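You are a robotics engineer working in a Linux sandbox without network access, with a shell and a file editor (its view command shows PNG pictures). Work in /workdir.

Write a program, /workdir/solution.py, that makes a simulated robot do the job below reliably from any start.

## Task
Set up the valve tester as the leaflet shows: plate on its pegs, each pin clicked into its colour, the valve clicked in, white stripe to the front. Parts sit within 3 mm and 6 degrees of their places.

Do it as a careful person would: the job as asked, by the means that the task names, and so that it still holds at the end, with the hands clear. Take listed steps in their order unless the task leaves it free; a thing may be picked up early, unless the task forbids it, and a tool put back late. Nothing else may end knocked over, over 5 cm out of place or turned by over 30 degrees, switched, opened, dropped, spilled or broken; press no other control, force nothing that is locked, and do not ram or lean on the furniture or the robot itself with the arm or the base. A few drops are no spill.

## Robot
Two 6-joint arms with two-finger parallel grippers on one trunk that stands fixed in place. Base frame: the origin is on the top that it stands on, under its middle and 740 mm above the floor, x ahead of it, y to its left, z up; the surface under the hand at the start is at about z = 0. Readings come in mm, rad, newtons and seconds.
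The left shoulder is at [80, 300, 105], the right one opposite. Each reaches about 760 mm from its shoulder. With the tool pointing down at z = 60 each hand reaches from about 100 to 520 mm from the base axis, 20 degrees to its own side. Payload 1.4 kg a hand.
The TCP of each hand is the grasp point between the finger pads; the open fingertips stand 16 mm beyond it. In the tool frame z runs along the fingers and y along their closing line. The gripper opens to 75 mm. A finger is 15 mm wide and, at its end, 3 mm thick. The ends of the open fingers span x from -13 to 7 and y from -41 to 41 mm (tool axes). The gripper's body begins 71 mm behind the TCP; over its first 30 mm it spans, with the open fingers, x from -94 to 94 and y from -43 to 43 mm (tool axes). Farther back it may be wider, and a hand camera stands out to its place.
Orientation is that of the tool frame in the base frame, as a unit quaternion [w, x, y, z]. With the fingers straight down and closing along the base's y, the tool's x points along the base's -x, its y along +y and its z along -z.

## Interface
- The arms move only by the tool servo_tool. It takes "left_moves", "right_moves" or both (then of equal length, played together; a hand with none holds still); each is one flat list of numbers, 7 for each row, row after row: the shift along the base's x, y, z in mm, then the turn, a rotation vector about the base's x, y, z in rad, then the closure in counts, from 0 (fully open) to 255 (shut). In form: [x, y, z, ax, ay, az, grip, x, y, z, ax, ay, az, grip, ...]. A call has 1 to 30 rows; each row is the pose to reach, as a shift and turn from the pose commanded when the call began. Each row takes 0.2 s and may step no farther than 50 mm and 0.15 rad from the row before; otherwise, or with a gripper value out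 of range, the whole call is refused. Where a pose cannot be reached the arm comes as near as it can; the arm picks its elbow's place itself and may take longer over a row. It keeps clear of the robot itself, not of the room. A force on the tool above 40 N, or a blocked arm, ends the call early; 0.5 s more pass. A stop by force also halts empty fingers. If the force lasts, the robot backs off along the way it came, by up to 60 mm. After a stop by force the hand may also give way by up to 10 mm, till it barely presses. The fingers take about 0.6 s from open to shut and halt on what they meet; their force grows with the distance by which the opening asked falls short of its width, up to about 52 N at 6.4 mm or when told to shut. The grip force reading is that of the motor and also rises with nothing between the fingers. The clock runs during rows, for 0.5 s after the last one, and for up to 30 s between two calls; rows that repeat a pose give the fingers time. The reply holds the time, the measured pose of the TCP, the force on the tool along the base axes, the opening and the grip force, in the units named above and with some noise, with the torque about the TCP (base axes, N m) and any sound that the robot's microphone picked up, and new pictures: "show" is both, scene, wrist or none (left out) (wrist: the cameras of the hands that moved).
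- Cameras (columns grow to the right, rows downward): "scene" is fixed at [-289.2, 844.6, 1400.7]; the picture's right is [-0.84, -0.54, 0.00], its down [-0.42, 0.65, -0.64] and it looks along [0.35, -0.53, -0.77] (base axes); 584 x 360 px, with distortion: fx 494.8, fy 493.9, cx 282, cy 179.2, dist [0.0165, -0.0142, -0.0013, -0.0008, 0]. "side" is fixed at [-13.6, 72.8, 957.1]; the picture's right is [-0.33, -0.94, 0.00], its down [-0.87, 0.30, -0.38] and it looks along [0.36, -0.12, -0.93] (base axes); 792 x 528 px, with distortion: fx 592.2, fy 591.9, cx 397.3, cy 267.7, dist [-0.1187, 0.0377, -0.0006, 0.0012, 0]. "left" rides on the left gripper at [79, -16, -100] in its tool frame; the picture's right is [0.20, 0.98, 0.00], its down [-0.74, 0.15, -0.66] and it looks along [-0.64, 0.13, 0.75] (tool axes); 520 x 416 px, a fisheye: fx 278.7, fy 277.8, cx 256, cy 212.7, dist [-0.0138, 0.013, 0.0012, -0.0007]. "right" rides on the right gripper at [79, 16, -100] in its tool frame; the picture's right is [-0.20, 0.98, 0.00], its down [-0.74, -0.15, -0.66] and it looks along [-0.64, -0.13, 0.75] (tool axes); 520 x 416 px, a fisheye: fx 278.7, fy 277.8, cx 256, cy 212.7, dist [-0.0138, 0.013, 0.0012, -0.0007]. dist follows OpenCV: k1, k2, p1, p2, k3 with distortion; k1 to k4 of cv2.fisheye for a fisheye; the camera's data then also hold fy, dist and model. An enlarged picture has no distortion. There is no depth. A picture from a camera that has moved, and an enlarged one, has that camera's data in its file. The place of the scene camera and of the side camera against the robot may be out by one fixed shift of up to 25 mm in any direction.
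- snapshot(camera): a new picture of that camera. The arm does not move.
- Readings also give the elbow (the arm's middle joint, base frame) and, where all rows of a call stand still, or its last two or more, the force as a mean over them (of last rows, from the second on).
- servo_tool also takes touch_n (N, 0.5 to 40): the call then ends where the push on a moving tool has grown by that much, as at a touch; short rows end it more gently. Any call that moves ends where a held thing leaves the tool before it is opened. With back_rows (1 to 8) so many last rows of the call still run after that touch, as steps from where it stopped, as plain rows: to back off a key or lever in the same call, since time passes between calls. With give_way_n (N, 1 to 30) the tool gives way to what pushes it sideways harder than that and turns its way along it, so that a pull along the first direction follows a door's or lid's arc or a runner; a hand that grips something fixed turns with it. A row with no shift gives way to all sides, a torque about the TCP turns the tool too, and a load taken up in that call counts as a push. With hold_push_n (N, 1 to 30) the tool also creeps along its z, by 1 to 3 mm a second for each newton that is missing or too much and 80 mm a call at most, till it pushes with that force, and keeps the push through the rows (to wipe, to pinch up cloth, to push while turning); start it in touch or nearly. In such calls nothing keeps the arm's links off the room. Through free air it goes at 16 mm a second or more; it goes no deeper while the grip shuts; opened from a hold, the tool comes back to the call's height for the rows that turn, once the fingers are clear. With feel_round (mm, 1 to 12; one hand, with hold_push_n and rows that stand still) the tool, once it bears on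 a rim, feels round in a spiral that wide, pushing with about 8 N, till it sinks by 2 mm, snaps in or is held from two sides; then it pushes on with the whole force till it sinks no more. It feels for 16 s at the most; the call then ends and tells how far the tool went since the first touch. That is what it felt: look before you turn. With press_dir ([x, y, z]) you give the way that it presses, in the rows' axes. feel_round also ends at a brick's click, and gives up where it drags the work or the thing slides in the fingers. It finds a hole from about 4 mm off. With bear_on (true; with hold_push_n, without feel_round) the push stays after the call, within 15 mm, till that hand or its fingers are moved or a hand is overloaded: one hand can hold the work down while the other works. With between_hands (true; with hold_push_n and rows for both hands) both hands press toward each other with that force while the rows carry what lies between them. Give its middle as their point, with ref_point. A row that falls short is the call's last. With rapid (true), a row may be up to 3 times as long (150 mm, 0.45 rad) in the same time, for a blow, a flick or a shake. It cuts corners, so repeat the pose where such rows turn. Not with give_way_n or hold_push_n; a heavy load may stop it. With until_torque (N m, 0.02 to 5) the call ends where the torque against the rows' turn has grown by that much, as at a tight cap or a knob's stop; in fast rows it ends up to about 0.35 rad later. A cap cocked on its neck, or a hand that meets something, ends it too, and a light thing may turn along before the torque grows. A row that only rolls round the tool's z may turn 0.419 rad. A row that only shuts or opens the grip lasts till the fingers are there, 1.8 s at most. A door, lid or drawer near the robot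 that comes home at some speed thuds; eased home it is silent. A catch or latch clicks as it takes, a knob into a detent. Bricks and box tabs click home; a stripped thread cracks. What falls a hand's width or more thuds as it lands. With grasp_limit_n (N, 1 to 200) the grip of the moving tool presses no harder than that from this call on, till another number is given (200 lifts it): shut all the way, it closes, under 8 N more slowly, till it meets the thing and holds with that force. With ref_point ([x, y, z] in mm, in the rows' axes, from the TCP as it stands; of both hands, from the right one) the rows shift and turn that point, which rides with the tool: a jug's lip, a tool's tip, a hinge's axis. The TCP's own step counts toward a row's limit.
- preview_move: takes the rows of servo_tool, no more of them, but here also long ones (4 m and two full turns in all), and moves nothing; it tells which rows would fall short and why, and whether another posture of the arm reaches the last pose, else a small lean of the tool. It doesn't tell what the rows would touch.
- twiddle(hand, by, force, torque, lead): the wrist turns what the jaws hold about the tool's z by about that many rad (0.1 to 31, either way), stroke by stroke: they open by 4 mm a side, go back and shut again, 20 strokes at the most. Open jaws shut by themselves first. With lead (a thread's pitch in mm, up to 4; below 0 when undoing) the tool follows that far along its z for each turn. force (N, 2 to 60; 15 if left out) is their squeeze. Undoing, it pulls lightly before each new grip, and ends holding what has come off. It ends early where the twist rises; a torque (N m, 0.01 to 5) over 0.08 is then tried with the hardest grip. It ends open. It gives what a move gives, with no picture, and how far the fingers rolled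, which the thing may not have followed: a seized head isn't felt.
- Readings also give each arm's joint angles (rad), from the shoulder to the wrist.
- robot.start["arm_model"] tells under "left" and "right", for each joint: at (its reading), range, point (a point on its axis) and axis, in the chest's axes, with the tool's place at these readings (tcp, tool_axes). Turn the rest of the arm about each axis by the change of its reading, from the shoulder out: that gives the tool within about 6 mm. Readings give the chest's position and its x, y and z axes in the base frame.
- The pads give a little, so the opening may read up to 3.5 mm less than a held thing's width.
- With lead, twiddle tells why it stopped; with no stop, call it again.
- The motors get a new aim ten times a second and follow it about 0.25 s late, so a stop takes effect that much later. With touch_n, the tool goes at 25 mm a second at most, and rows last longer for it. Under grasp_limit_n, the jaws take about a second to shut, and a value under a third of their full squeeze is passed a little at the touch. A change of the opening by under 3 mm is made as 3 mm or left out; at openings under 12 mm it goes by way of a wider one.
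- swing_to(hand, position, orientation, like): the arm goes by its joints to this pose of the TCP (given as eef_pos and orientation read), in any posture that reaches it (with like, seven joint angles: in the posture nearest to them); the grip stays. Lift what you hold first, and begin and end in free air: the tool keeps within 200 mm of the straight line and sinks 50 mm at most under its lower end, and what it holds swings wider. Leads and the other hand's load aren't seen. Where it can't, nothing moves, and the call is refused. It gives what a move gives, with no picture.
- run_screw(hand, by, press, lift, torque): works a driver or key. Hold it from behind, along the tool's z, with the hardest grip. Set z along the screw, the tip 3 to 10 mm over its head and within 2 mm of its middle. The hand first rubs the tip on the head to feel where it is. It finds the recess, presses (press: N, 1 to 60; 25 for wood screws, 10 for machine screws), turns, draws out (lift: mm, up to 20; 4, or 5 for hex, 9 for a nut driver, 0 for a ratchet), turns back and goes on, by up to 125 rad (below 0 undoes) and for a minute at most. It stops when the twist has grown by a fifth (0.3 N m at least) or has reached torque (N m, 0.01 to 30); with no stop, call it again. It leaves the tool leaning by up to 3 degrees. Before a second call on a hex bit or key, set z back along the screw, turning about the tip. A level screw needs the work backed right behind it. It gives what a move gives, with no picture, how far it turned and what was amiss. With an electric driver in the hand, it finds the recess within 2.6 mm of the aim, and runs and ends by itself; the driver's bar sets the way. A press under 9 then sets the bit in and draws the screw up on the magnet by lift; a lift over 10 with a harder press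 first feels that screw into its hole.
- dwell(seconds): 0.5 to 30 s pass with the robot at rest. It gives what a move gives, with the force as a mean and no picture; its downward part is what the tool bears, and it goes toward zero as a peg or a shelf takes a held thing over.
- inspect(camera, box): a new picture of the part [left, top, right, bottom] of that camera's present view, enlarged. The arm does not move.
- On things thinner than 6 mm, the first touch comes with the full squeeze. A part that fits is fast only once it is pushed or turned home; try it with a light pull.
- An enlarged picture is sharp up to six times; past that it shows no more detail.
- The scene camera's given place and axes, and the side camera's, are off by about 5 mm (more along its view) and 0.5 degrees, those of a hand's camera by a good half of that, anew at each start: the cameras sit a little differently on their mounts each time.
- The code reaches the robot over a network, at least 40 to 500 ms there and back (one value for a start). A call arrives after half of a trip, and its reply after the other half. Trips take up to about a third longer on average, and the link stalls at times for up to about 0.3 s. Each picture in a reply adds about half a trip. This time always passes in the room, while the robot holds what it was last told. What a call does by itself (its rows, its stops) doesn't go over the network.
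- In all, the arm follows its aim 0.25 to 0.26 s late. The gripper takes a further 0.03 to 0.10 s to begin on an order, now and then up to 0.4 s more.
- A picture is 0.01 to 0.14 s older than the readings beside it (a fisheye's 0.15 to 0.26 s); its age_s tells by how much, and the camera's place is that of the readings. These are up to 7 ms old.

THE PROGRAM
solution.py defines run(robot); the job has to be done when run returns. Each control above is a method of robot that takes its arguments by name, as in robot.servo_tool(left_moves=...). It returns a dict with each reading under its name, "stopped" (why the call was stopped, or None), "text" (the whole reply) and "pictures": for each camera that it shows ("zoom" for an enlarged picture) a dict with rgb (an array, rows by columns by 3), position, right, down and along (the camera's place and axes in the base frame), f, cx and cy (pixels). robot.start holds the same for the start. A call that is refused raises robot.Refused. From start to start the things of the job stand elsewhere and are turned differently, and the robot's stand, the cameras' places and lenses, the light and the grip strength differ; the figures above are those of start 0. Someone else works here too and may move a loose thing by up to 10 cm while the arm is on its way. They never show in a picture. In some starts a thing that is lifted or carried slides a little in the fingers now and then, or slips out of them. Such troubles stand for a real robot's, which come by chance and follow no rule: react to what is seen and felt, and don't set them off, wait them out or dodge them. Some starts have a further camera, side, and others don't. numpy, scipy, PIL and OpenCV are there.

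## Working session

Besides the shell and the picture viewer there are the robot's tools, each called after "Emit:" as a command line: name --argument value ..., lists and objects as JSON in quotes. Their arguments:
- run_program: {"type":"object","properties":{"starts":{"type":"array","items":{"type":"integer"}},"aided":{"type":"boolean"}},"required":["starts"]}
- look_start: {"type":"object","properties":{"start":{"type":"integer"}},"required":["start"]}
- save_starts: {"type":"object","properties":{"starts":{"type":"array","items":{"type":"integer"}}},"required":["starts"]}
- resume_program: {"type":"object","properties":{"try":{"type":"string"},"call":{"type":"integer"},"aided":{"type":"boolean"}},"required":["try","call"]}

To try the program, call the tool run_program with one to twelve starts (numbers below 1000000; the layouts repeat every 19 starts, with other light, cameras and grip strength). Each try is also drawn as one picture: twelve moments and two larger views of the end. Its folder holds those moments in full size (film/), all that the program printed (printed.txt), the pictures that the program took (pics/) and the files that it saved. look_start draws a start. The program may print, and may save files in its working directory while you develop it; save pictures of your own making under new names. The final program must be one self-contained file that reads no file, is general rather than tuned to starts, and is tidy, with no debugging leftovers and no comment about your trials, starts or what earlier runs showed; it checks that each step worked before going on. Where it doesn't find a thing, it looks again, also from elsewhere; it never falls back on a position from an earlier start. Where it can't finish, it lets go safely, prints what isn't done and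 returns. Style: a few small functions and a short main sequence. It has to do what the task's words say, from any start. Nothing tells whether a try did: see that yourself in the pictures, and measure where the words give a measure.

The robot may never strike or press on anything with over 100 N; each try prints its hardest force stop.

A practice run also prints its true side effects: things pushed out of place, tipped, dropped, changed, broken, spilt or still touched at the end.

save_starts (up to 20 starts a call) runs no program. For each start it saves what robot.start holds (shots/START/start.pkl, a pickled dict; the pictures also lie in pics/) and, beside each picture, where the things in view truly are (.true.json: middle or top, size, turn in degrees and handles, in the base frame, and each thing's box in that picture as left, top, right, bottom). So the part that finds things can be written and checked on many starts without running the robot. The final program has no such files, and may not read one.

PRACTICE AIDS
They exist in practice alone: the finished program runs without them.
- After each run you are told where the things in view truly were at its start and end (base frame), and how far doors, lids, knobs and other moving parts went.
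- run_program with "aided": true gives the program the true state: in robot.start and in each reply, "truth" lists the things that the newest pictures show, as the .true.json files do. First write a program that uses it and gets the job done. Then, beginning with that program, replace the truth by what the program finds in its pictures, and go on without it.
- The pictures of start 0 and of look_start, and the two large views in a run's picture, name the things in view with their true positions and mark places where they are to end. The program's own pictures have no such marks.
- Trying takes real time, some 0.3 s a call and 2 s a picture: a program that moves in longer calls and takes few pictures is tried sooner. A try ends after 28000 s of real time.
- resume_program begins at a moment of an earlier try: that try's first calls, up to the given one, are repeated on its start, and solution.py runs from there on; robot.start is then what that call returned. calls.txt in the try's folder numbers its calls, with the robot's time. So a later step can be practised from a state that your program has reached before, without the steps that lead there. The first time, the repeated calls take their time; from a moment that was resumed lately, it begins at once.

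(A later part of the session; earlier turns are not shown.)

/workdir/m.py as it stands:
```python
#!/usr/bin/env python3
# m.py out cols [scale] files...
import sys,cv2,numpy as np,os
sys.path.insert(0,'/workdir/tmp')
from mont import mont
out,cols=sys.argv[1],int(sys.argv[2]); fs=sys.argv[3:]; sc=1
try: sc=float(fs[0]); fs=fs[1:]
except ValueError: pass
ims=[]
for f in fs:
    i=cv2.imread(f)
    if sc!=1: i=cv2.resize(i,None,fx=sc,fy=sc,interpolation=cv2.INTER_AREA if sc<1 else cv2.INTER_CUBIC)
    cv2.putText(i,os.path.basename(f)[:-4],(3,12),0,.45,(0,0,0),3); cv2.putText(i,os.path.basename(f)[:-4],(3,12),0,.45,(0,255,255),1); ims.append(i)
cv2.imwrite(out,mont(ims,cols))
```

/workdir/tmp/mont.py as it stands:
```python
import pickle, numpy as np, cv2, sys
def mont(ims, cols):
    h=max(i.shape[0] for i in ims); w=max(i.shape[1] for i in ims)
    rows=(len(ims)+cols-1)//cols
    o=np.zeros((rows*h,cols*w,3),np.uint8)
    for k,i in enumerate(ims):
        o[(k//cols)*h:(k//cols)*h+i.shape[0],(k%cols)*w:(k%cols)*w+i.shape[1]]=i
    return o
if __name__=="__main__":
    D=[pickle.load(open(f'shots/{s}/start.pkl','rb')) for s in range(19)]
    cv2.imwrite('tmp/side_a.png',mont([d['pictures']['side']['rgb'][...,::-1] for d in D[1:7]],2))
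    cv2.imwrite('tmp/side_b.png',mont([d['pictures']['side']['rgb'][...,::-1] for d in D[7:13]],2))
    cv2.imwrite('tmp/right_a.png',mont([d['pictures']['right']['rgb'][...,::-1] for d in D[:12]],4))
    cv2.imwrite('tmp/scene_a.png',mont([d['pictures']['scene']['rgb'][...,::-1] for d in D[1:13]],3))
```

View /workdir/tmp/a.png

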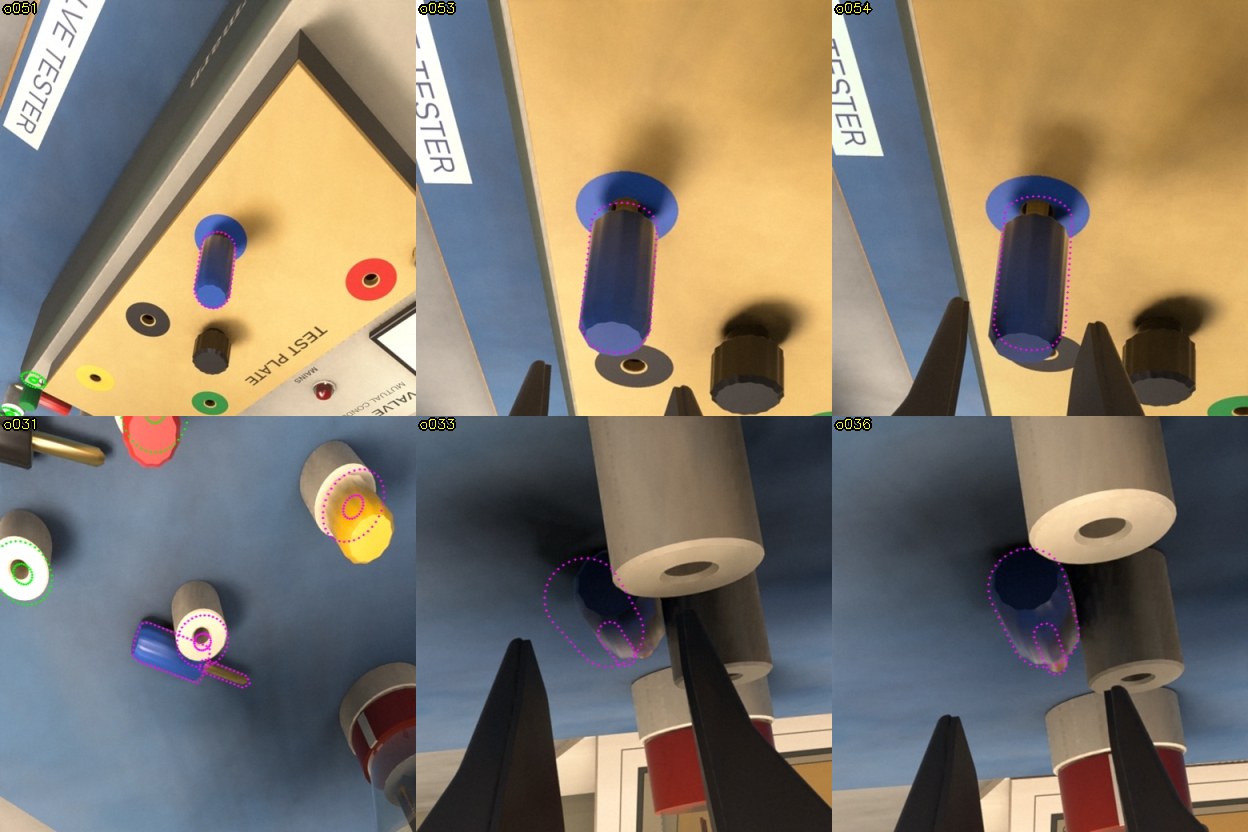

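```bash
cd /workdir && sed -n '/===== green/,/===== valve/p' runs/020_start166/out.txt | grep -v -E "better|preview refuses|w 7[45]" | cut -c1-180 | head -190
```

```text
[285 469s] ===== green pin
[291 485s]   STUDY green pin v73 0.78 [ 262.5 -145.2   16.8] z-axis [-63.  78.  -0.] hd 129
[292 485s] plan green pin 5.6s right tool z [-40.  50. -77.] x [ 48. -60. -64.] grip [-11.1   0.   -0.3] rest [ 186.9 -213.6   17. ]
[292 485s] -- pick
   [293 497s] r n3 [0. 0. 0.]  pos [ 269.8 -167.8  129.8] F [ 0.3  0.7 -0.2] w 21.4  
[297 505s]   fit pick [75] 0.38 moved [-0.8 -0.4  0.2  0.   0.   0.1]
[300 509s]   fit pick [76] 0.25 moved [-0.3  0.2  0.  -0.  -0.  -0. ]
   [304 515s] r n3 [0. 0. 0.]  pos [ 265.3 -137.1   29.3] F [-1.9 -1.2  4.6] w 10.9  
[305 517s] -- lay_down
[312 529s] -- let_go
   [313 530s] r n3 [0. 0. 0.]  pos [ 189.3 -206.6   30.5] F [-3.7 -1.1 10.1] w 21.7  
[320 550s]   STUDY green pin v77 0.87 [ 188.2 -211.6   16.3] z-axis [-26.  97.   0.] hd 105
[506 550s] plan green pin 1.5s right tool z [ 14. -53. -84.] x [ 21. -81.  54.] grip [-11.7   0.   20.6] rest None
[506 550s] -- pick
   [507 613s] r n3 [0. 0. 0.]  pos [ 206.4 -228.3  129. ] F [-1.3 -1.2 -1. ] w 20.6  
[512 622s]   fit pick [79] 0.01 moved [-0.1 -0.1  0.  -0.   0.  -0.2]
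[512 622s] TROUBLE the green pin is not where it was
[512 622s] -- back_off
[524 653s]   seen black pin v82 0.62 [ 254.9 -262.8   16.5] z-axis [-63. -77.  -0.] hd -129
[524 653s]   seen valve v82 0.68 [ 365.  -208.4   27.2] z-axis [ -1.   1. 100.] hd 24
[524 653s] survey (10, -240) 4.0s cups [(236, -210), (285, -236), (237, -160), (235, -260), (286, -186)]
[528 666s]   seen green pin v84 0.69 [ 184.8 -143.8   17.2] z-axis [32. 95. -0.] hd 71
[528 666s] survey (-110, -130) 3.6s cups [(285, -234), (233, -258), (286, -185), (236, -209), (237, -159)]
[532 681s]   STUDY green pin v86 0.83 [ 184.8 -142.6   16.1] z-axis [28. 96. -0.] hd 74
[586 681s] plan green pin 4.8s right tool z [ 14.  48. -87.] x [-24. -83. -50.] grip [-11.9   0.    2.2] rest [ 186.9 -213.6   17. ]
[586 681s] -- pick
   [587 707s] r n3 [0. 0. 0.]  pos [ 199.8 -152.6  145.9] F [-0.7  0.6 -1.5] w 20.5  
[592 714s]   fit pick [88] 0.78 moved [-0.8  0.3  0.1  0.  -0.   0.2]
[595 718s]   fit pick [89] 0.71 moved [-0.7  0.6  0.3  0.  -0.  -0. ]
   [598 723s] r n3 [0. 0. 0.]  pos [ 183.  -127.4   33.6] F [ 1.1 -1.3  5.5] w 10.9  
[599 725s] -- lay_down
[608 741s] -- let_go
   [609 743s] r n3 [0. 0. 0.]  pos [ 185.2 -203.3   31.1] F [-0.8 -3.5 17.8] w 21.5  
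[616 756s]   STUDY green pin v90 0.86 [ 189.6 -217.2   16.5] z-axis [-25.  97.   0.] hd 104
[807 756s] plan green pin 1.3s right tool z [ 13. -53. -84.] x [ 21. -81.  54.] grip [-11.7   0.   20.6] rest None
[807 756s] -- pick
   [808 821s] r n3 [0. 0. 0.]  pos [ 166.4 -227.3  119.3] F [0.5 1.6 0.7] w 20.5  
[813 830s]   fit pick [92] 0.88 moved [0.4 0.4 0.4 0.  0.  0.5]
[816 833s]   fit pick [93] 0.89 moved [-0.5  0.2  0.2  0.   0.   0.2]
   [822 842s] r n3 [0. 0. 0.]  pos [ 179.1 -192.3   21.6] F [-1.4 -1.2  6.1] w 11.2  
[823 844s] -- insert
[833 864s]   fit measure ['l96 0.99 [-0.1 -0.9 -0.2]', 'r97 0.99 [ 0.8 -1.2 -0.5]'] 0.63 moved [-1.5 -0.2 -0.4 -0.   1.4 -0. ]
[833 864s]      off [-2.6  1.2 29.9 -0.  -0.8  0.1]
[833 864s] -- line_up
[837 868s]   fit measure ['l98 0.98 [-0.   0.3  0.1]', 'r99 0.98 [-0.1  0.1 -0.1]'] 0.68 moved [-0.   0.1 -0.2  0.   0.   0. ]
[837 868s]      off [-0.2 -0.3 20.6  0.4  0.3  0. ]
[843 875s]   fit measure ['l100 0.87 [0.1 0.3 0.1]', 101] 0.50 moved [-0.1  0.3  0.4  0.1 -0.2  0. ]
[843 875s]      off [ 0.1  0.5  7.3 -0.  -1.   0.1]
[843 875s] -- let_go
   [844 878s] r n3 [0. 0. 0.]  pos [284.5  -6.6 125.6] F [-0.1  0.   1.9] w 22.1  
[847 881s]   fit in_place [102, 103] 0.43 moved [ 0.2  0.3 -0.6 -0.1  0.2 -0.1]
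[847 881s] NOT HOME  [ 0.3  0.3  6.8 -0.   0.1 -0.1]
[854 897s]   STUDY green pin v104 0.63 [297.  -19.2 104.8] z-axis [  0.   0. 100.] hd -1
[854 897s] plan green pin 0.4s right tool z [  1.  42. -91.] x [ -2. -91. -42.] grip [-0.  -4.2 25. ] rest None
[854 897s] -- pick
   [855 903s] r n3 [0. 0. 0.]  pos [315.4 -42.6 222. ] F [-1.8 -0.5 -1.5] w 20.9  
[859 908s]   fit pick [106] 0.52 moved [-1.9  0.8  0.6 -0.  -0.  -0. ]
[864 915s]   fit pick [107] 0.60 moved [0.2 0.6 0.2 0.  0.  0. ]
   [868 921s] r n3 [0. 0. 0.]  pos [293.2 -10.9 132.3] F [3.  2.2 1.5] w 11.0  
[869 924s] -- insert
[878 942s]   fit measure ['l110 0.99 [ 0.2 -0.8 -0.5]', 'r111 0.99 [ 0.  -0.3  0.4]'] 0.62 moved [ 0.1 -0.1 -0.6 -0.   0.1 -0. ]
[878 942s]      off [ 0.4  0.5 28.4 -0.6  1.1 -0. ]
[878 942s] -- line_up
[881 944s]   fit measure ['l112 0.90 [ 0.  -0.8 -0.4]', 'r113 0.89 [0.  0.2 0.4]'] 0.65 moved [ 0.5 -0.1  0.1 -0.1 -0.1 -0. ]
[881 944s]      off [ 0.6 -0.2 17.2 -0.8  0.8 -0. ]
   [891 959s] r n6 [-18.8 -19.4 -33.5]  pos [289.6  -5.7 120.2] F [ 0.   0.7 14.2] w 11.0  {'heard': 'snap'}
[892 961s] -- let_go
   [893 962s] r n3 [0. 0. 0.]  pos [291.2  -5.7 122.4] F [ 0.6 -0.1  1.2] w 22.0  
[896 965s]   fit in_place [114, 115] 0.64 moved [ 0.2  0.5 -1.   0.1  0.  -0. ]
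[896 965s] inserted snap [ 0.2  0.5 -1.   0.1  0.  -0. ]
[896 965s] ===== black pin
[904 989s]   STUDY black pin v116 0.64 [ 255.1 -262.1   16.8] z-axis [-63. -78.  -0.] hd -129
[928 989s] plan black pin 0.2s right tool z [ 22.  50. -84.] x [34. 77. 54.] grip [-11.7   2.   33.3] rest None
[928 989s] -- pick
   [929 1001s] r n3 [0. 0. 0.]  pos [ 245.4 -258.5  112. ] F [ 0.1 -0.2  0.5] w 20.5  
[933 1008s]   fit pick [118] 0.71 moved [-1.8  1.9 -0.1 -0.   0.  -0.3]
[936 1012s]   fit pick [119] 0.70 moved [-0.   0.5 -0.1 -0.   0.   0.2]
   [939 1017s] r n3 [0. 0. 0.]  pos [ 245.5 -290.1   32.5] F [-1.4 -0.9  2.9] w 10.3  
[940 1019s] -- insert
[951 1040s]   fit measure ['l122 0.99 [0.2 0.5 0.2]', 'r123 0.97 [-0.4 -0.3  0. ]'] 0.53 moved [-0.4  0.2 -1.  -0.4  0.7  0.1]
[951 1040s]      off [-1.4  0.6 31.1 -3.3  4.1  0.1]
[951 1040s] -- line_up
[954 1043s]   fit measure ['l124 0.86 [ 0.3 -0.7 -0.2]', 125] 0.64 moved [ 0.1  0.3 -0.1 -0.2  0.3  0. ]
[954 1043s]      off [ 0.2  0.7 19.2 -0.4  1.  -0.2]
[959 1051s]      blocked at [-0.5 -3.2  6.1]
[960 1053s] -- line_up
[964 1056s]   fit measure ['l126 0.97 [-0.1 -0.7 -0.2]', 127] 0.66 moved [-0.1  0.1 -0.4 -0.1  0.3  0. ]
[964 1056s]      off [-0.2 -0.1 21.  -0.   0.2 -0.1]
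[970 1066s]      blocked at [-1.8 -2.8  6.3]
[971 1068s] -- line_up
[975 1071s]   fit measure ['l128 0.86 [-0.2  0.5  0.3]', 129] 0.68 moved [ 0.5  0.6 -0.5 -0.   0.2  0. ]
[975 1071s]      off [ 0.   0.7 20.7 -0.   0.1  0.1]
[981 1080s]      blocked at [-0.8 -4.2  5.9]
[982 1082s] -- line_up
[986 1085s]   fit measure ['l130 0.98 [-0.1  0.6  0.1]', 131] 0.63 moved [-0.5 -0.4  0.6 -0.2  0.3 -0. ]
[986 1085s]      off [-1.1  0.  23.  -0.2  0.5  0.3]
[992 1095s]      blocked at [-1.  -4.   6.3]
[993 1097s] TROUBLE the black pin does not find its way in
[993 1097s] -- back_off
[997 1112s] -- insert
[1007 1133s]   fit measure ['l134 0.97 [ 0.3 -0.4 -0.7]', 'r135 0.97 [-0.6 -0.1  0.3]'] 0.56 moved [ 0.3  0.9  0.2 -0.1  0.1 -0. ]
[1007 1133s]      off [ 0.8  0.7 32.  -0.3  0.5  0.2]
[1007 1133s] -- line_up
[1010 1136s]   fit measure ['l136 0.92 [ 0.4 -0.3 -0.3]', 137] 0.60 moved [ 0.2  0.2 -1.2 -0.5  0.1 -0. ]
[1010 1136s]      off [-0.7 -0.2 19.6 -0.8  0.7  0.2]
[1016 1146s]      blocked at [-1.5 -2.1  6.1]
[1017 1148s] -- line_up
[1019 1148s]   fit measure ['l138 0.97 [-0.5  0.3  0.2]', 'r139 0.97 [-0.8  0.   0.3]'] 0.57 moved [-0.1  0.  -0.2 -0.   0.1  0. ]
[1019 1148s]      off [-3.9 -6.1 22.3 -2.4  2.4 -0.2]
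[1024 1155s]   fit measure ['l140 0.96 [-0.7  0.2 -0. ]', 141] 0.53 moved [ 0.1  0.  -0.9 -0.2  0.  -0. ]
[1024 1155s]      off [-0.3 -0.2 21.7  0.1 -0.2 -0.1]
   [1027 1160s] r n3 [-1.7 -1.7 -4.4]  pos [236.2  -0.9 152.1] F [-1.6 -2.   0.6] w 0.0 stopped in row 3 (right hand): the held thing left the tool; the commanded pose is now the m
[1027 1160s] TROUBLE the right arm stopped: stopped in row 3 (right hand): the held thing left the tool; the commanded pose is now the measured one
[1027 1160s] -- back_off
[1034 1180s]   STUDY black pin v142 0.62 [238.6  33.6 103.8] z-axis [81. 59. -0.] hd 36
[1088 1180s] plan black pin 13.5s left tool z [-21. -15. -97.] x [ 78.  57. -26.] grip [-12.   -0.   -4.8] rest [194.5 181.3  17. ]
[1088 1180s] -- pick
   [1089 1214s] l n3 [0. 0. 0.]  pos [237.7  28.5 217.5] F [-0.4  3.  -3.6] w 21.4  
[1097 1230s]   fit pick [144] 0.48 moved [-1.  -1.9  0.1  0.  -0.   1.3]
[1100 1234s]   fit pick [145] 0.56 moved [-1.9 -1.2  0.2  0.  -0.  -0.6]
   [1105 1241s] l n3 [0. 0. 0.]  pos [237.1  32.2 116.8] F [ 1.5 -1.7  5. ] w 2.8  
[1106 1244s] -- lay_down
[1114 1258s] -- let_go
   [1115 1260s] l n3 [0. 0. 0.]  pos [191.3 182.2  29.1] F [ 0.  -0.5  0.7] w 13.7  
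[1122 1278s]   STUDY black pin v146 0.75 [197.3 183.9  16.2] z-axis [50. 86. -0.] hd 60
[1166 1278s] plan black pin 1.0s left tool z [-27. -48. -84.] x [-42. -72.  55.] grip [-11.7   0.   24.6] rest None
[1166 1278s] -- pick
   [1167 1297s] l n3 [0. 0. 0.]  pos [175.9 193.5 111.4] F [ 1.2  2.6 -1.5] w 20.4  
[1171 1304s]   fit pick [148] 0.78 moved [-3.7 -0.1  0.3  0.  -0.  -0.1]
[1174 1307s]   fit pick [149] 0.80 moved [ 0.2 -0.1  0.2  0.  -0.  -0. ]
   [1177 1313s] l n3 [0. 0. 0.]  pos [206.9 208.3  30.6] F [0.8 0.7 2.8] w 10.9  
[1178 1315s] -- insert
[1189 1337s]   fit measure ['r152 0.99 [ 0.2  0.7 -0.4]', 'l153 0.99 [-0.8 -0.1  0.2]'] 0.81 moved [ 0.3  0.2 -0.8 -0.4 -0.6  0.1]
[1189 1337s]      off [ 1.5  0.7 29.8 -0.5 -0.7  0.1]
[1189 1337s] -- line_up
[1193 1341s]   fit measure ['r154 0.99 [-0.1 -0.4  0.2]', 'l155 0.99 [-0.8 -0.9 -0.2]'] 0.82 moved [-0.2  0.1  0.3 -0.2 -0.1 -0. ]
[1193 1341s]      off [ 1.2  1.2 22.   0.1 -0.3  0. ]
[1196 1345s]   fit measure ['r156 0.99 [-0.3 -0.4 -0.1]', 'l157 0.99 [-0.2  0.4  0.4]'] 0.81 moved [ 0.2 -0.3  0.3 -0.  -0.1  0. ]
[1196 1345s]      off [-0.4  0.8 23.1  0.2  0.3 -0.1]
[1209 1361s]   fit measure ['r158 0.86 [ 0.5  0.4 -0.3]', 159] 0.60 moved [-0.2  0.  -0.   0.5  0.3 -0. ]
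[1209 1361s]      off [-0.  -1.3  7.4  0.4  0.2 -0.2]
[1209 1361s] -- let_go
   [1210 1364s] l n3 [0. 0. 0.]  pos [244.2  22.1 113.7] F [-0.2 -0.3  3.5] w 21.8  
[1213 1366s]   fit in_place [160, 161] 0.27 moved [ 1.1  0.6 -0.9 -0.1  0.2 -0. ]
[1213 1366s] NOT HOME  [ 1.5  0.6  6.3 -0.1  0.3 -0. ]
[1220 1382s]   STUDY black pin v162 0.40 [250.7   4.2 117.7] z-axis [ -0.   0. 100.] hd 0
[1224 1390s]   seen black pin v164 0.48 [252.5   4.2 117.9] z-axis [  0.   0. 100.] hd -0
[1224 1390s] survey (20, 0) 2.9s cups [(286, -185), (237, -160), (235, -209), (285, -235), (234, -258)]
[1228 1400s]   STUDY black pin v166 0.40 [252.8   2.2 117.8] z-axis [ -0.  -0. 100.] hd -0
[1233 1416s]   seen black pin v168 0.35 [17.7 29.   6.3] z-axis [-51. -86.   0.] hd -121
[1233 1416s] survey (-110, -130) 2.0s cups [(285, -235), (234, -258), (286, -184), (235, -209), (238, -158)]
[1238 1431s] survey (-110, 130) 2.5s cups [(285, -235), (234, -258), (286, -184), (235, -209), (238, -158), (170, 13)]
[1243 1445s]   seen valve v172 0.64 [ 364.6 -207.8   28.3] z-axis [ -0.   1. 100.] hd 24
[1243 1445s] survey (10, -240) 2.4s cups [(170, 13), (234, -261), (285, -237), (235, -211), (236, -162), (286, -187)]
[1248 1459s] survey (30, 250) 1.5s cups [(170, 13), (234, -261), (285, -237), (235, -211), (236, -162), (286, -187)]
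[1253 1473s]   seen black pin v176 0.35 [ 310.3 -354.2    6.1] z-axis [-100.   -4.   -0.] hd -178
[1253 1473s] survey (30, -400) 1.2s cups [(170, 13), (235, -211), (236, -162), (286, -187), (233, -263), (284, -237)]
[1258 1487s] survey (30, 400) 1.2s cups [(170, 13), (235, -211), (236, -162), (286, -187), (233, -263), (284, -237)]
[1258 1487s] TROUBLE the black pin is not to be seen
[1258 1487s] -- back_off
[1264 1499s]   seen black pin v180 0.42 [252.8   1.5 118.1] z-axis [  0.   0. 100.] hd -0
[1264 1499s] survey (20, 0) 2.2s cups [(170, 13), (235, -211), (236, -162), (286, -187), (233, -263), (284, -237)]
[1268 1506s]   STUDY black pin v182 0.48 [249.5  -2.6 103.6] z-axis [ 16. -99.  -0.] hd -81
[1268 1506s] plan black pin 2.9s right tool z [ -8.  49. -87.] x [ 14. -85. -50.] grip [-11.9  -0.   15.8] rest [ 335.9 -266.5   17. ]
[1268 1506s] -- pick
   [1270 1518s] r n3 [0. 0. 0.]  pos [ 312.9 -291.9  257. ] F [-1.1  0.1 -0.4] w 21.4  
[1274 1526s]   fit pick [184] 0.22 moved [-2.   0.1  0.  -0.  -0.   1.6]
[1281 1536s]   fit pick [185] 0.26 moved [ 0.4 -1.1 -0.3  0.   0.   1.1]
   [1286 1544s] r n3 [0. 0. 0.]  pos [248.5  -7.9 120.6] F [ 0.  -0.6  1.1] w 0.0  
   [1287 1546s] r n3 [0. 0. 0.]  pos [249.   -7.5 120.4] F [-0.8 -1.2  0.5] w 21.0  
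[1287 1546s] TROUBLE the black pin is not between the fingers
[1287 1546s] -- back_off
[1301 1583s] survey (20, 0) 3.1s cups [(170, 13), (235, -211), (236, -162), (286, -187), (233, -263), (284, -237)]
[1306 1599s]   seen black pin v190 0.57 [121.   -0.1   6.5] z-axis [100.   9.   0.] hd 5
[1306 1599s] survey (-110, -130) 2.5s cups [(170, 13), (233, -263), (237, -160), (236, -210), (286, -185), (285, -235)]
[1310 1610s]   STUDY black pin v192 0.60 [120.3   0.3   6.5] z-axis [99. 14.  0.] hd 8
[1310 1610s] TROUBLE no grip reaches the black pin
[1310 1610s] GAVE UP black pin
[1310 1610s] -- back_off
[1313 1622s] ===== valve
```

```bash
cd /workdir && d=runs/020_start166; ./m.py tmp/a.png 4 0.7 $d/o123.jpg $d/o124.jpg $d/o125.jpg $d/o127.jpg $d/o160.jpg $d/o161.jpg $d/o162.jpg $d/o163.jpg $d/o182.jpg $d/o183.jpg $d/o184.jpg $d/o185.jpg
```

```text
(no output)
```

View /workdir/tmp/a.png

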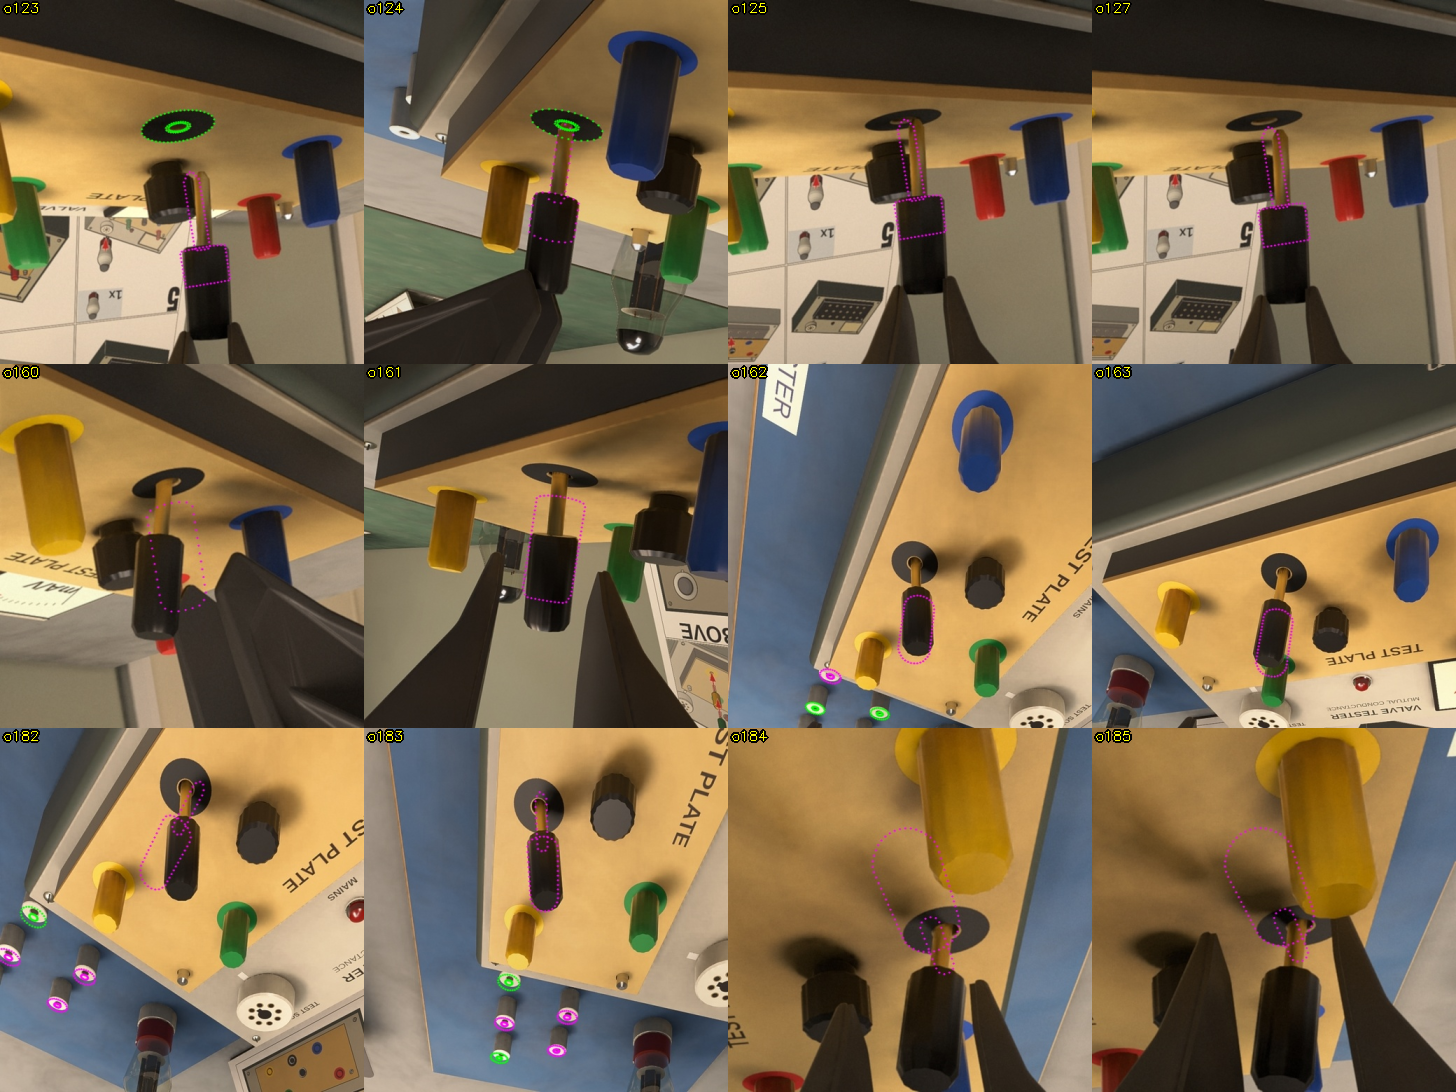

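```bash
cd /workdir && sed -n '/===== green/,/===== black/p' runs/020_start152/out.txt | grep -v -E "better|preview refuses|w 7[45]" | cut -c1-220 | head -24; for s in 159 169; do echo $s; sed -n '/===== red/,/===== green/p' runs/020_start$s/out.txt | grep -v -E "better|preview refuses|w 7[45]" | grep -B7 -A5 "blocked at" | cut -c1-170; done; grep -c "preview refuses" runs/020*/out.txt
```

```text
[350 549s] ===== green pin
[356 564s]   STUDY green pin v90 0.81 [ 275.  -209.9   16.8] z-axis [-59.  81.  -0.] hd 126
[356 564s] plan green pin 0.3s right tool z [ 42. -34. -84.] x [ 65. -53.  54.] grip [-11.7   2.   24.3] rest None
[356 564s] -- pick
   [357 570s] r n3 [0. 0. 0.]  pos [ 289.3 -231.3  127. ] F [-1.8  0.9 -1.6] w 20.7  
[362 578s]   fit pick [92] 0.84 moved [ 1.   2.6  0.   0.   0.  -0.2]
[366 582s]   fit pick [93] 0.84 moved [-0.3  0.1 -0.2 -0.  -0.  -0. ]
   [378 597s] r n3 [0. 0. 0.]  pos [ 256.6 -193.2   27. ] F [-2.2 -2.6 -0.1] w 11.1 stopped in row 1 (right hand): the force on the tool passed its limit at 40 N (the readings are from after the stop); the commanded pose
[378 597s] TROUBLE the right arm stopped: stopped in row 1 (right hand): the force on the tool passed its limit at 40 N (the readings are from after the stop); the commanded pose is now the measured one
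[378 597s] -- back_off
[387 617s]   STUDY green pin v94 0.81 [ 271.3 -233.9   17. ] z-axis [88. 48. -0.] hd 29
[433 617s] plan green pin 4.8s right tool z [  -0.   -0. -100.] x [-88. -48.   0.] grip [-11.   0. -12.] rest [ 239.1 -214.    17. ]
[433 617s] -- pick
   [434 634s] r n3 [0. 0. 0.]  pos [ 253.7 -205.3  124.7] F [-0.2  0.  -1. ] w 20.7  
[438 641s]   fit pick [96] 0.81 moved [ 0.1  0.1  0.2  0.  -0.  -0. ]
[441 644s]   fit pick [97] 0.78 moved [-0.4  0.1  0.2  0.  -0.   0.1]
   [444 649s] r n3 [0. 0. 0.]  pos [ 261.  -235.4   27.7] F [-1.5 -1.6  3.2] w 3.0  
[445 651s] -- lay_down
[457 670s]      blocked at [ 0.6 -0.1  2.4]
[457 670s] -- let_go
   [458 671s] r n3 [0. 0. 0.]  pos [ 251.7 -223.3   27.2] F [-0.8  0.2  1.7] w 14.1  
[464 684s]   STUDY green pin v98 0.87 [ 240.6 -217.4   17.4] z-axis [-70.  71.  -0.] hd 134
[471 684s] plan green pin 1.0s right tool z [ 38. -39. -84.] x [ 59. -60.  54.] grip [-11.7   0.   28.6] rest None
[471 684s] -- pick
159
[200 310s]   fit measure ['l51 0.99 [ 0.4 -0.5 -0.2]', 'r52 0.99 [ 0.6  0.3 -0.1]'] 0.77 moved [-1.  -0.3  1.  -0.   0.2  0. ]
[200 310s]      off [-2.5  0.2 31.6  0.1  0.2  0.3]
[200 310s] -- line_up
[204 313s]   fit measure ['l53 0.98 [ 0.5 -0.5 -0.4]', 'r54 0.97 [ 1.8 -0.6 -0.5]'] 0.73 moved [-0.3 -0.1  0.6  0.1 -0.   0. ]
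[204 313s]      off [-1.9  1.6 22.5  0.7 -0.7  0.1]
[209 319s]   fit measure ['l55 0.99 [-0.1  0.5  0.3]', 'r56 0.94 [ 0.6  0.6 -1.3]'] 0.71 moved [-0.5 -0.3  0.1  0.  -0.   0. ]
[209 319s]      off [ 0.6 -0.9 21.3 -0.6 -0.3 -0.1]
[214 326s]      blocked at [1.8 2.1 6.8]
[215 328s] -- line_up
[218 329s]   fit measure ['l57 0.92 [-0.5  0.4  0.3]', 'r58 0.86 [ 0.   0.8 -0.2]'] 0.73 moved [ 0.8  0.5 -0.4 -0.3  0.1 -0. ]
[218 329s]      off [-0.5 -0.5 17.1 -1.5  1.1  0.1]
   [227 340s] r n6 [-15.6 -22.3 -43.7]  pos [304.1  85.5 121. ] F [-2.6 -3.6 12.3] w 10.6  {'heard': 'snap'}
[228 342s] -- let_go
--
   [344 450s] r n3 [0. 0. 0.]  pos [ 187.7 -161.    30.7] F [-0.2  2.1  3.3] w 11.0  
[345 452s] -- insert
[354 468s]   fit measure ['l71 0.96 [ 0.1 -0.9 -0.2]', 72] 0.68 moved [-0.6  0.3 -0.9  0.2  0.3  0.1]
[354 468s]      off [-0.9  0.3 29.7  1.9 -1.  -0.1]
[354 468s] -- line_up
[357 470s]   fit measure ['l73 0.93 [-0.1  0.2  0.2]', 74] 0.73 moved [ 0.1  0.1 -0.4  0.1  0.   0. ]
[357 470s]      off [-0.   0.7 21.2  0.6 -0.6  0. ]
[363 478s]      blocked at [-0.2 -0.   3.7]
[364 480s] -- line_up
[368 483s]   fit measure ['l75 0.95 [0.  0.3 0.1]', 76] 0.74 moved [ 1.   0.   0.2 -0.1 -0.3 -0.1]
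[368 483s]      off [ 1.5 -0.4 22.7 -0.2 -0.2 -0.1]
[373 488s]   fit measure ['l77 0.95 [ 0.  -0.7 -0.4]', 78] 0.74 moved [ 0.3  0.5 -0.4  0.3 -0.4  0. ]
[373 488s]      off [ 1.1  0.3 21.1 -0.  -0.1  0. ]
[385 500s]   fit measure ['l79 0.88 [-0.2 -0.7 -0.4]', 80] 0.58 moved [-0.1  0.1  0.3 -0.1  0.3  0. ]
[385 500s]      off [ 0.4  1.3 15.1  1.  -1.8 -0.1]
[386 503s] -- line_up
[388 503s]   fit measure ['l81 0.91 [ 0.1 -0.7 -0.3]', 82] 0.58 moved [ 0.6  0.3 -0.4  0.4 -0.6 -0. ]
[388 503s]      off [-0.4  0.9 16.4  0.4 -1.1  0.4]
[395 512s]      blocked at [-0.8  0.   4.5]
[400 519s]      blocked at [1.1 0.9 6.7]
[402 519s]   fit measure ['l83 0.90 [0.  0.4 0.3]', 84] 0.58 moved [-0.4 -0.2  0.5 -0.2  0.1  0. ]
[402 519s]      off [ 0.6  0.8 14.2  0.   0.3  0.3]
[403 521s] -- line_up
[405 521s]   fit measure ['l85 0.91 [0.1 0.5 0.3]', 86] 0.59 moved [ 1.1  0.5 -0.2  0.9 -1.2 -0. ]
[405 521s]      off [-1.9 -0.6 15.7  0.3  0.5  0.5]
[413 533s]      blocked at [-3.2 -1.5  1.8]
[415 533s]   fit measure ['l87 0.95 [ 0.  -0.6 -0.4]', 88] 0.57 moved [ 0.6  0.3 -2.2  0.3 -0.1 -0. ]
[415 533s]      off [-2.  -1.  17.8 -1.   0.8  1. ]
[418 536s]   fit measure ['l89 0.96 [ 0.1 -0.7 -0.3]', 90] 0.65 moved [ 0.9  0.5 -2.1 -0.   0.   0. ]
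[418 536s]      off [-5.3 -2.9 19.6 -1.  -0.2  0.9]
[422 541s]   fit measure ['l91 0.95 [-0.   0.4  0.3]', 92] 0.67 moved [-0.7 -0.4  0.  -0.1  0.  -0. ]
169
   [252 434s] r n3 [0. 0. 0.]  pos [ 291.5 -151.3   60.5] F [0.7 0.8 0.6] w 10.8  
[253 436s] -- insert
[262 450s]   fit measure ['l76 0.98 [ 0.5 -0.5 -0.3]', 'r77 0.99 [0.1 0.  0.8]'] 0.79 moved [-0.6 -1.2  0.9 -0.7  0.2 -0. ]
[262 450s]      off [-2.5 -3.1 29.3 -2.4  1.4  0. ]
[262 450s] -- line_up
[266 453s]   fit measure ['l78 0.98 [-0.4  0.4  0.3]', 'r79 0.98 [-0.2 -0.4  0. ]'] 0.80 moved [-0.3 -0.2  0.1  0.4 -0.5 -0. ]
[266 453s]      off [-0.7  0.5 22.2  0.3 -0.5 -0. ]
[274 462s]      blocked at [1.4 1.  9.7]
   [282 471s] r n5 [-11.6 -16.9 -23.1]  pos [341.8 145.  126. ] F [ 0.1 -2.5 16.7] w 10.8  {'heard': 'snap'}
[283 473s] -- let_go
   [284 474s] r n3 [0. 0. 0.]  pos [344.9 146.8 128.8] F [0.3 0.4 0.9] w 21.8  
[287 477s]   fit in_place [80, 81] 0.70 moved [-0.4 -0.  -1.3  0.2  0.   0. ]
[287 477s] inserted snap [-0.4 -0.  -1.3  0.2  0.   0. ]
runs/020_start152/out.txt:17
runs/020_start153/out.txt:0
runs/020_start154/out.txt:17
runs/020_start159/out.txt:12
runs/020_start162/out.txt:19
runs/020_start163/out.txt:1
runs/020_start164/out.txt:33
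runs/020_start166/out.txt:237
runs/020_start168/out.txt:0
runs/020_start169/out.txt:0
```

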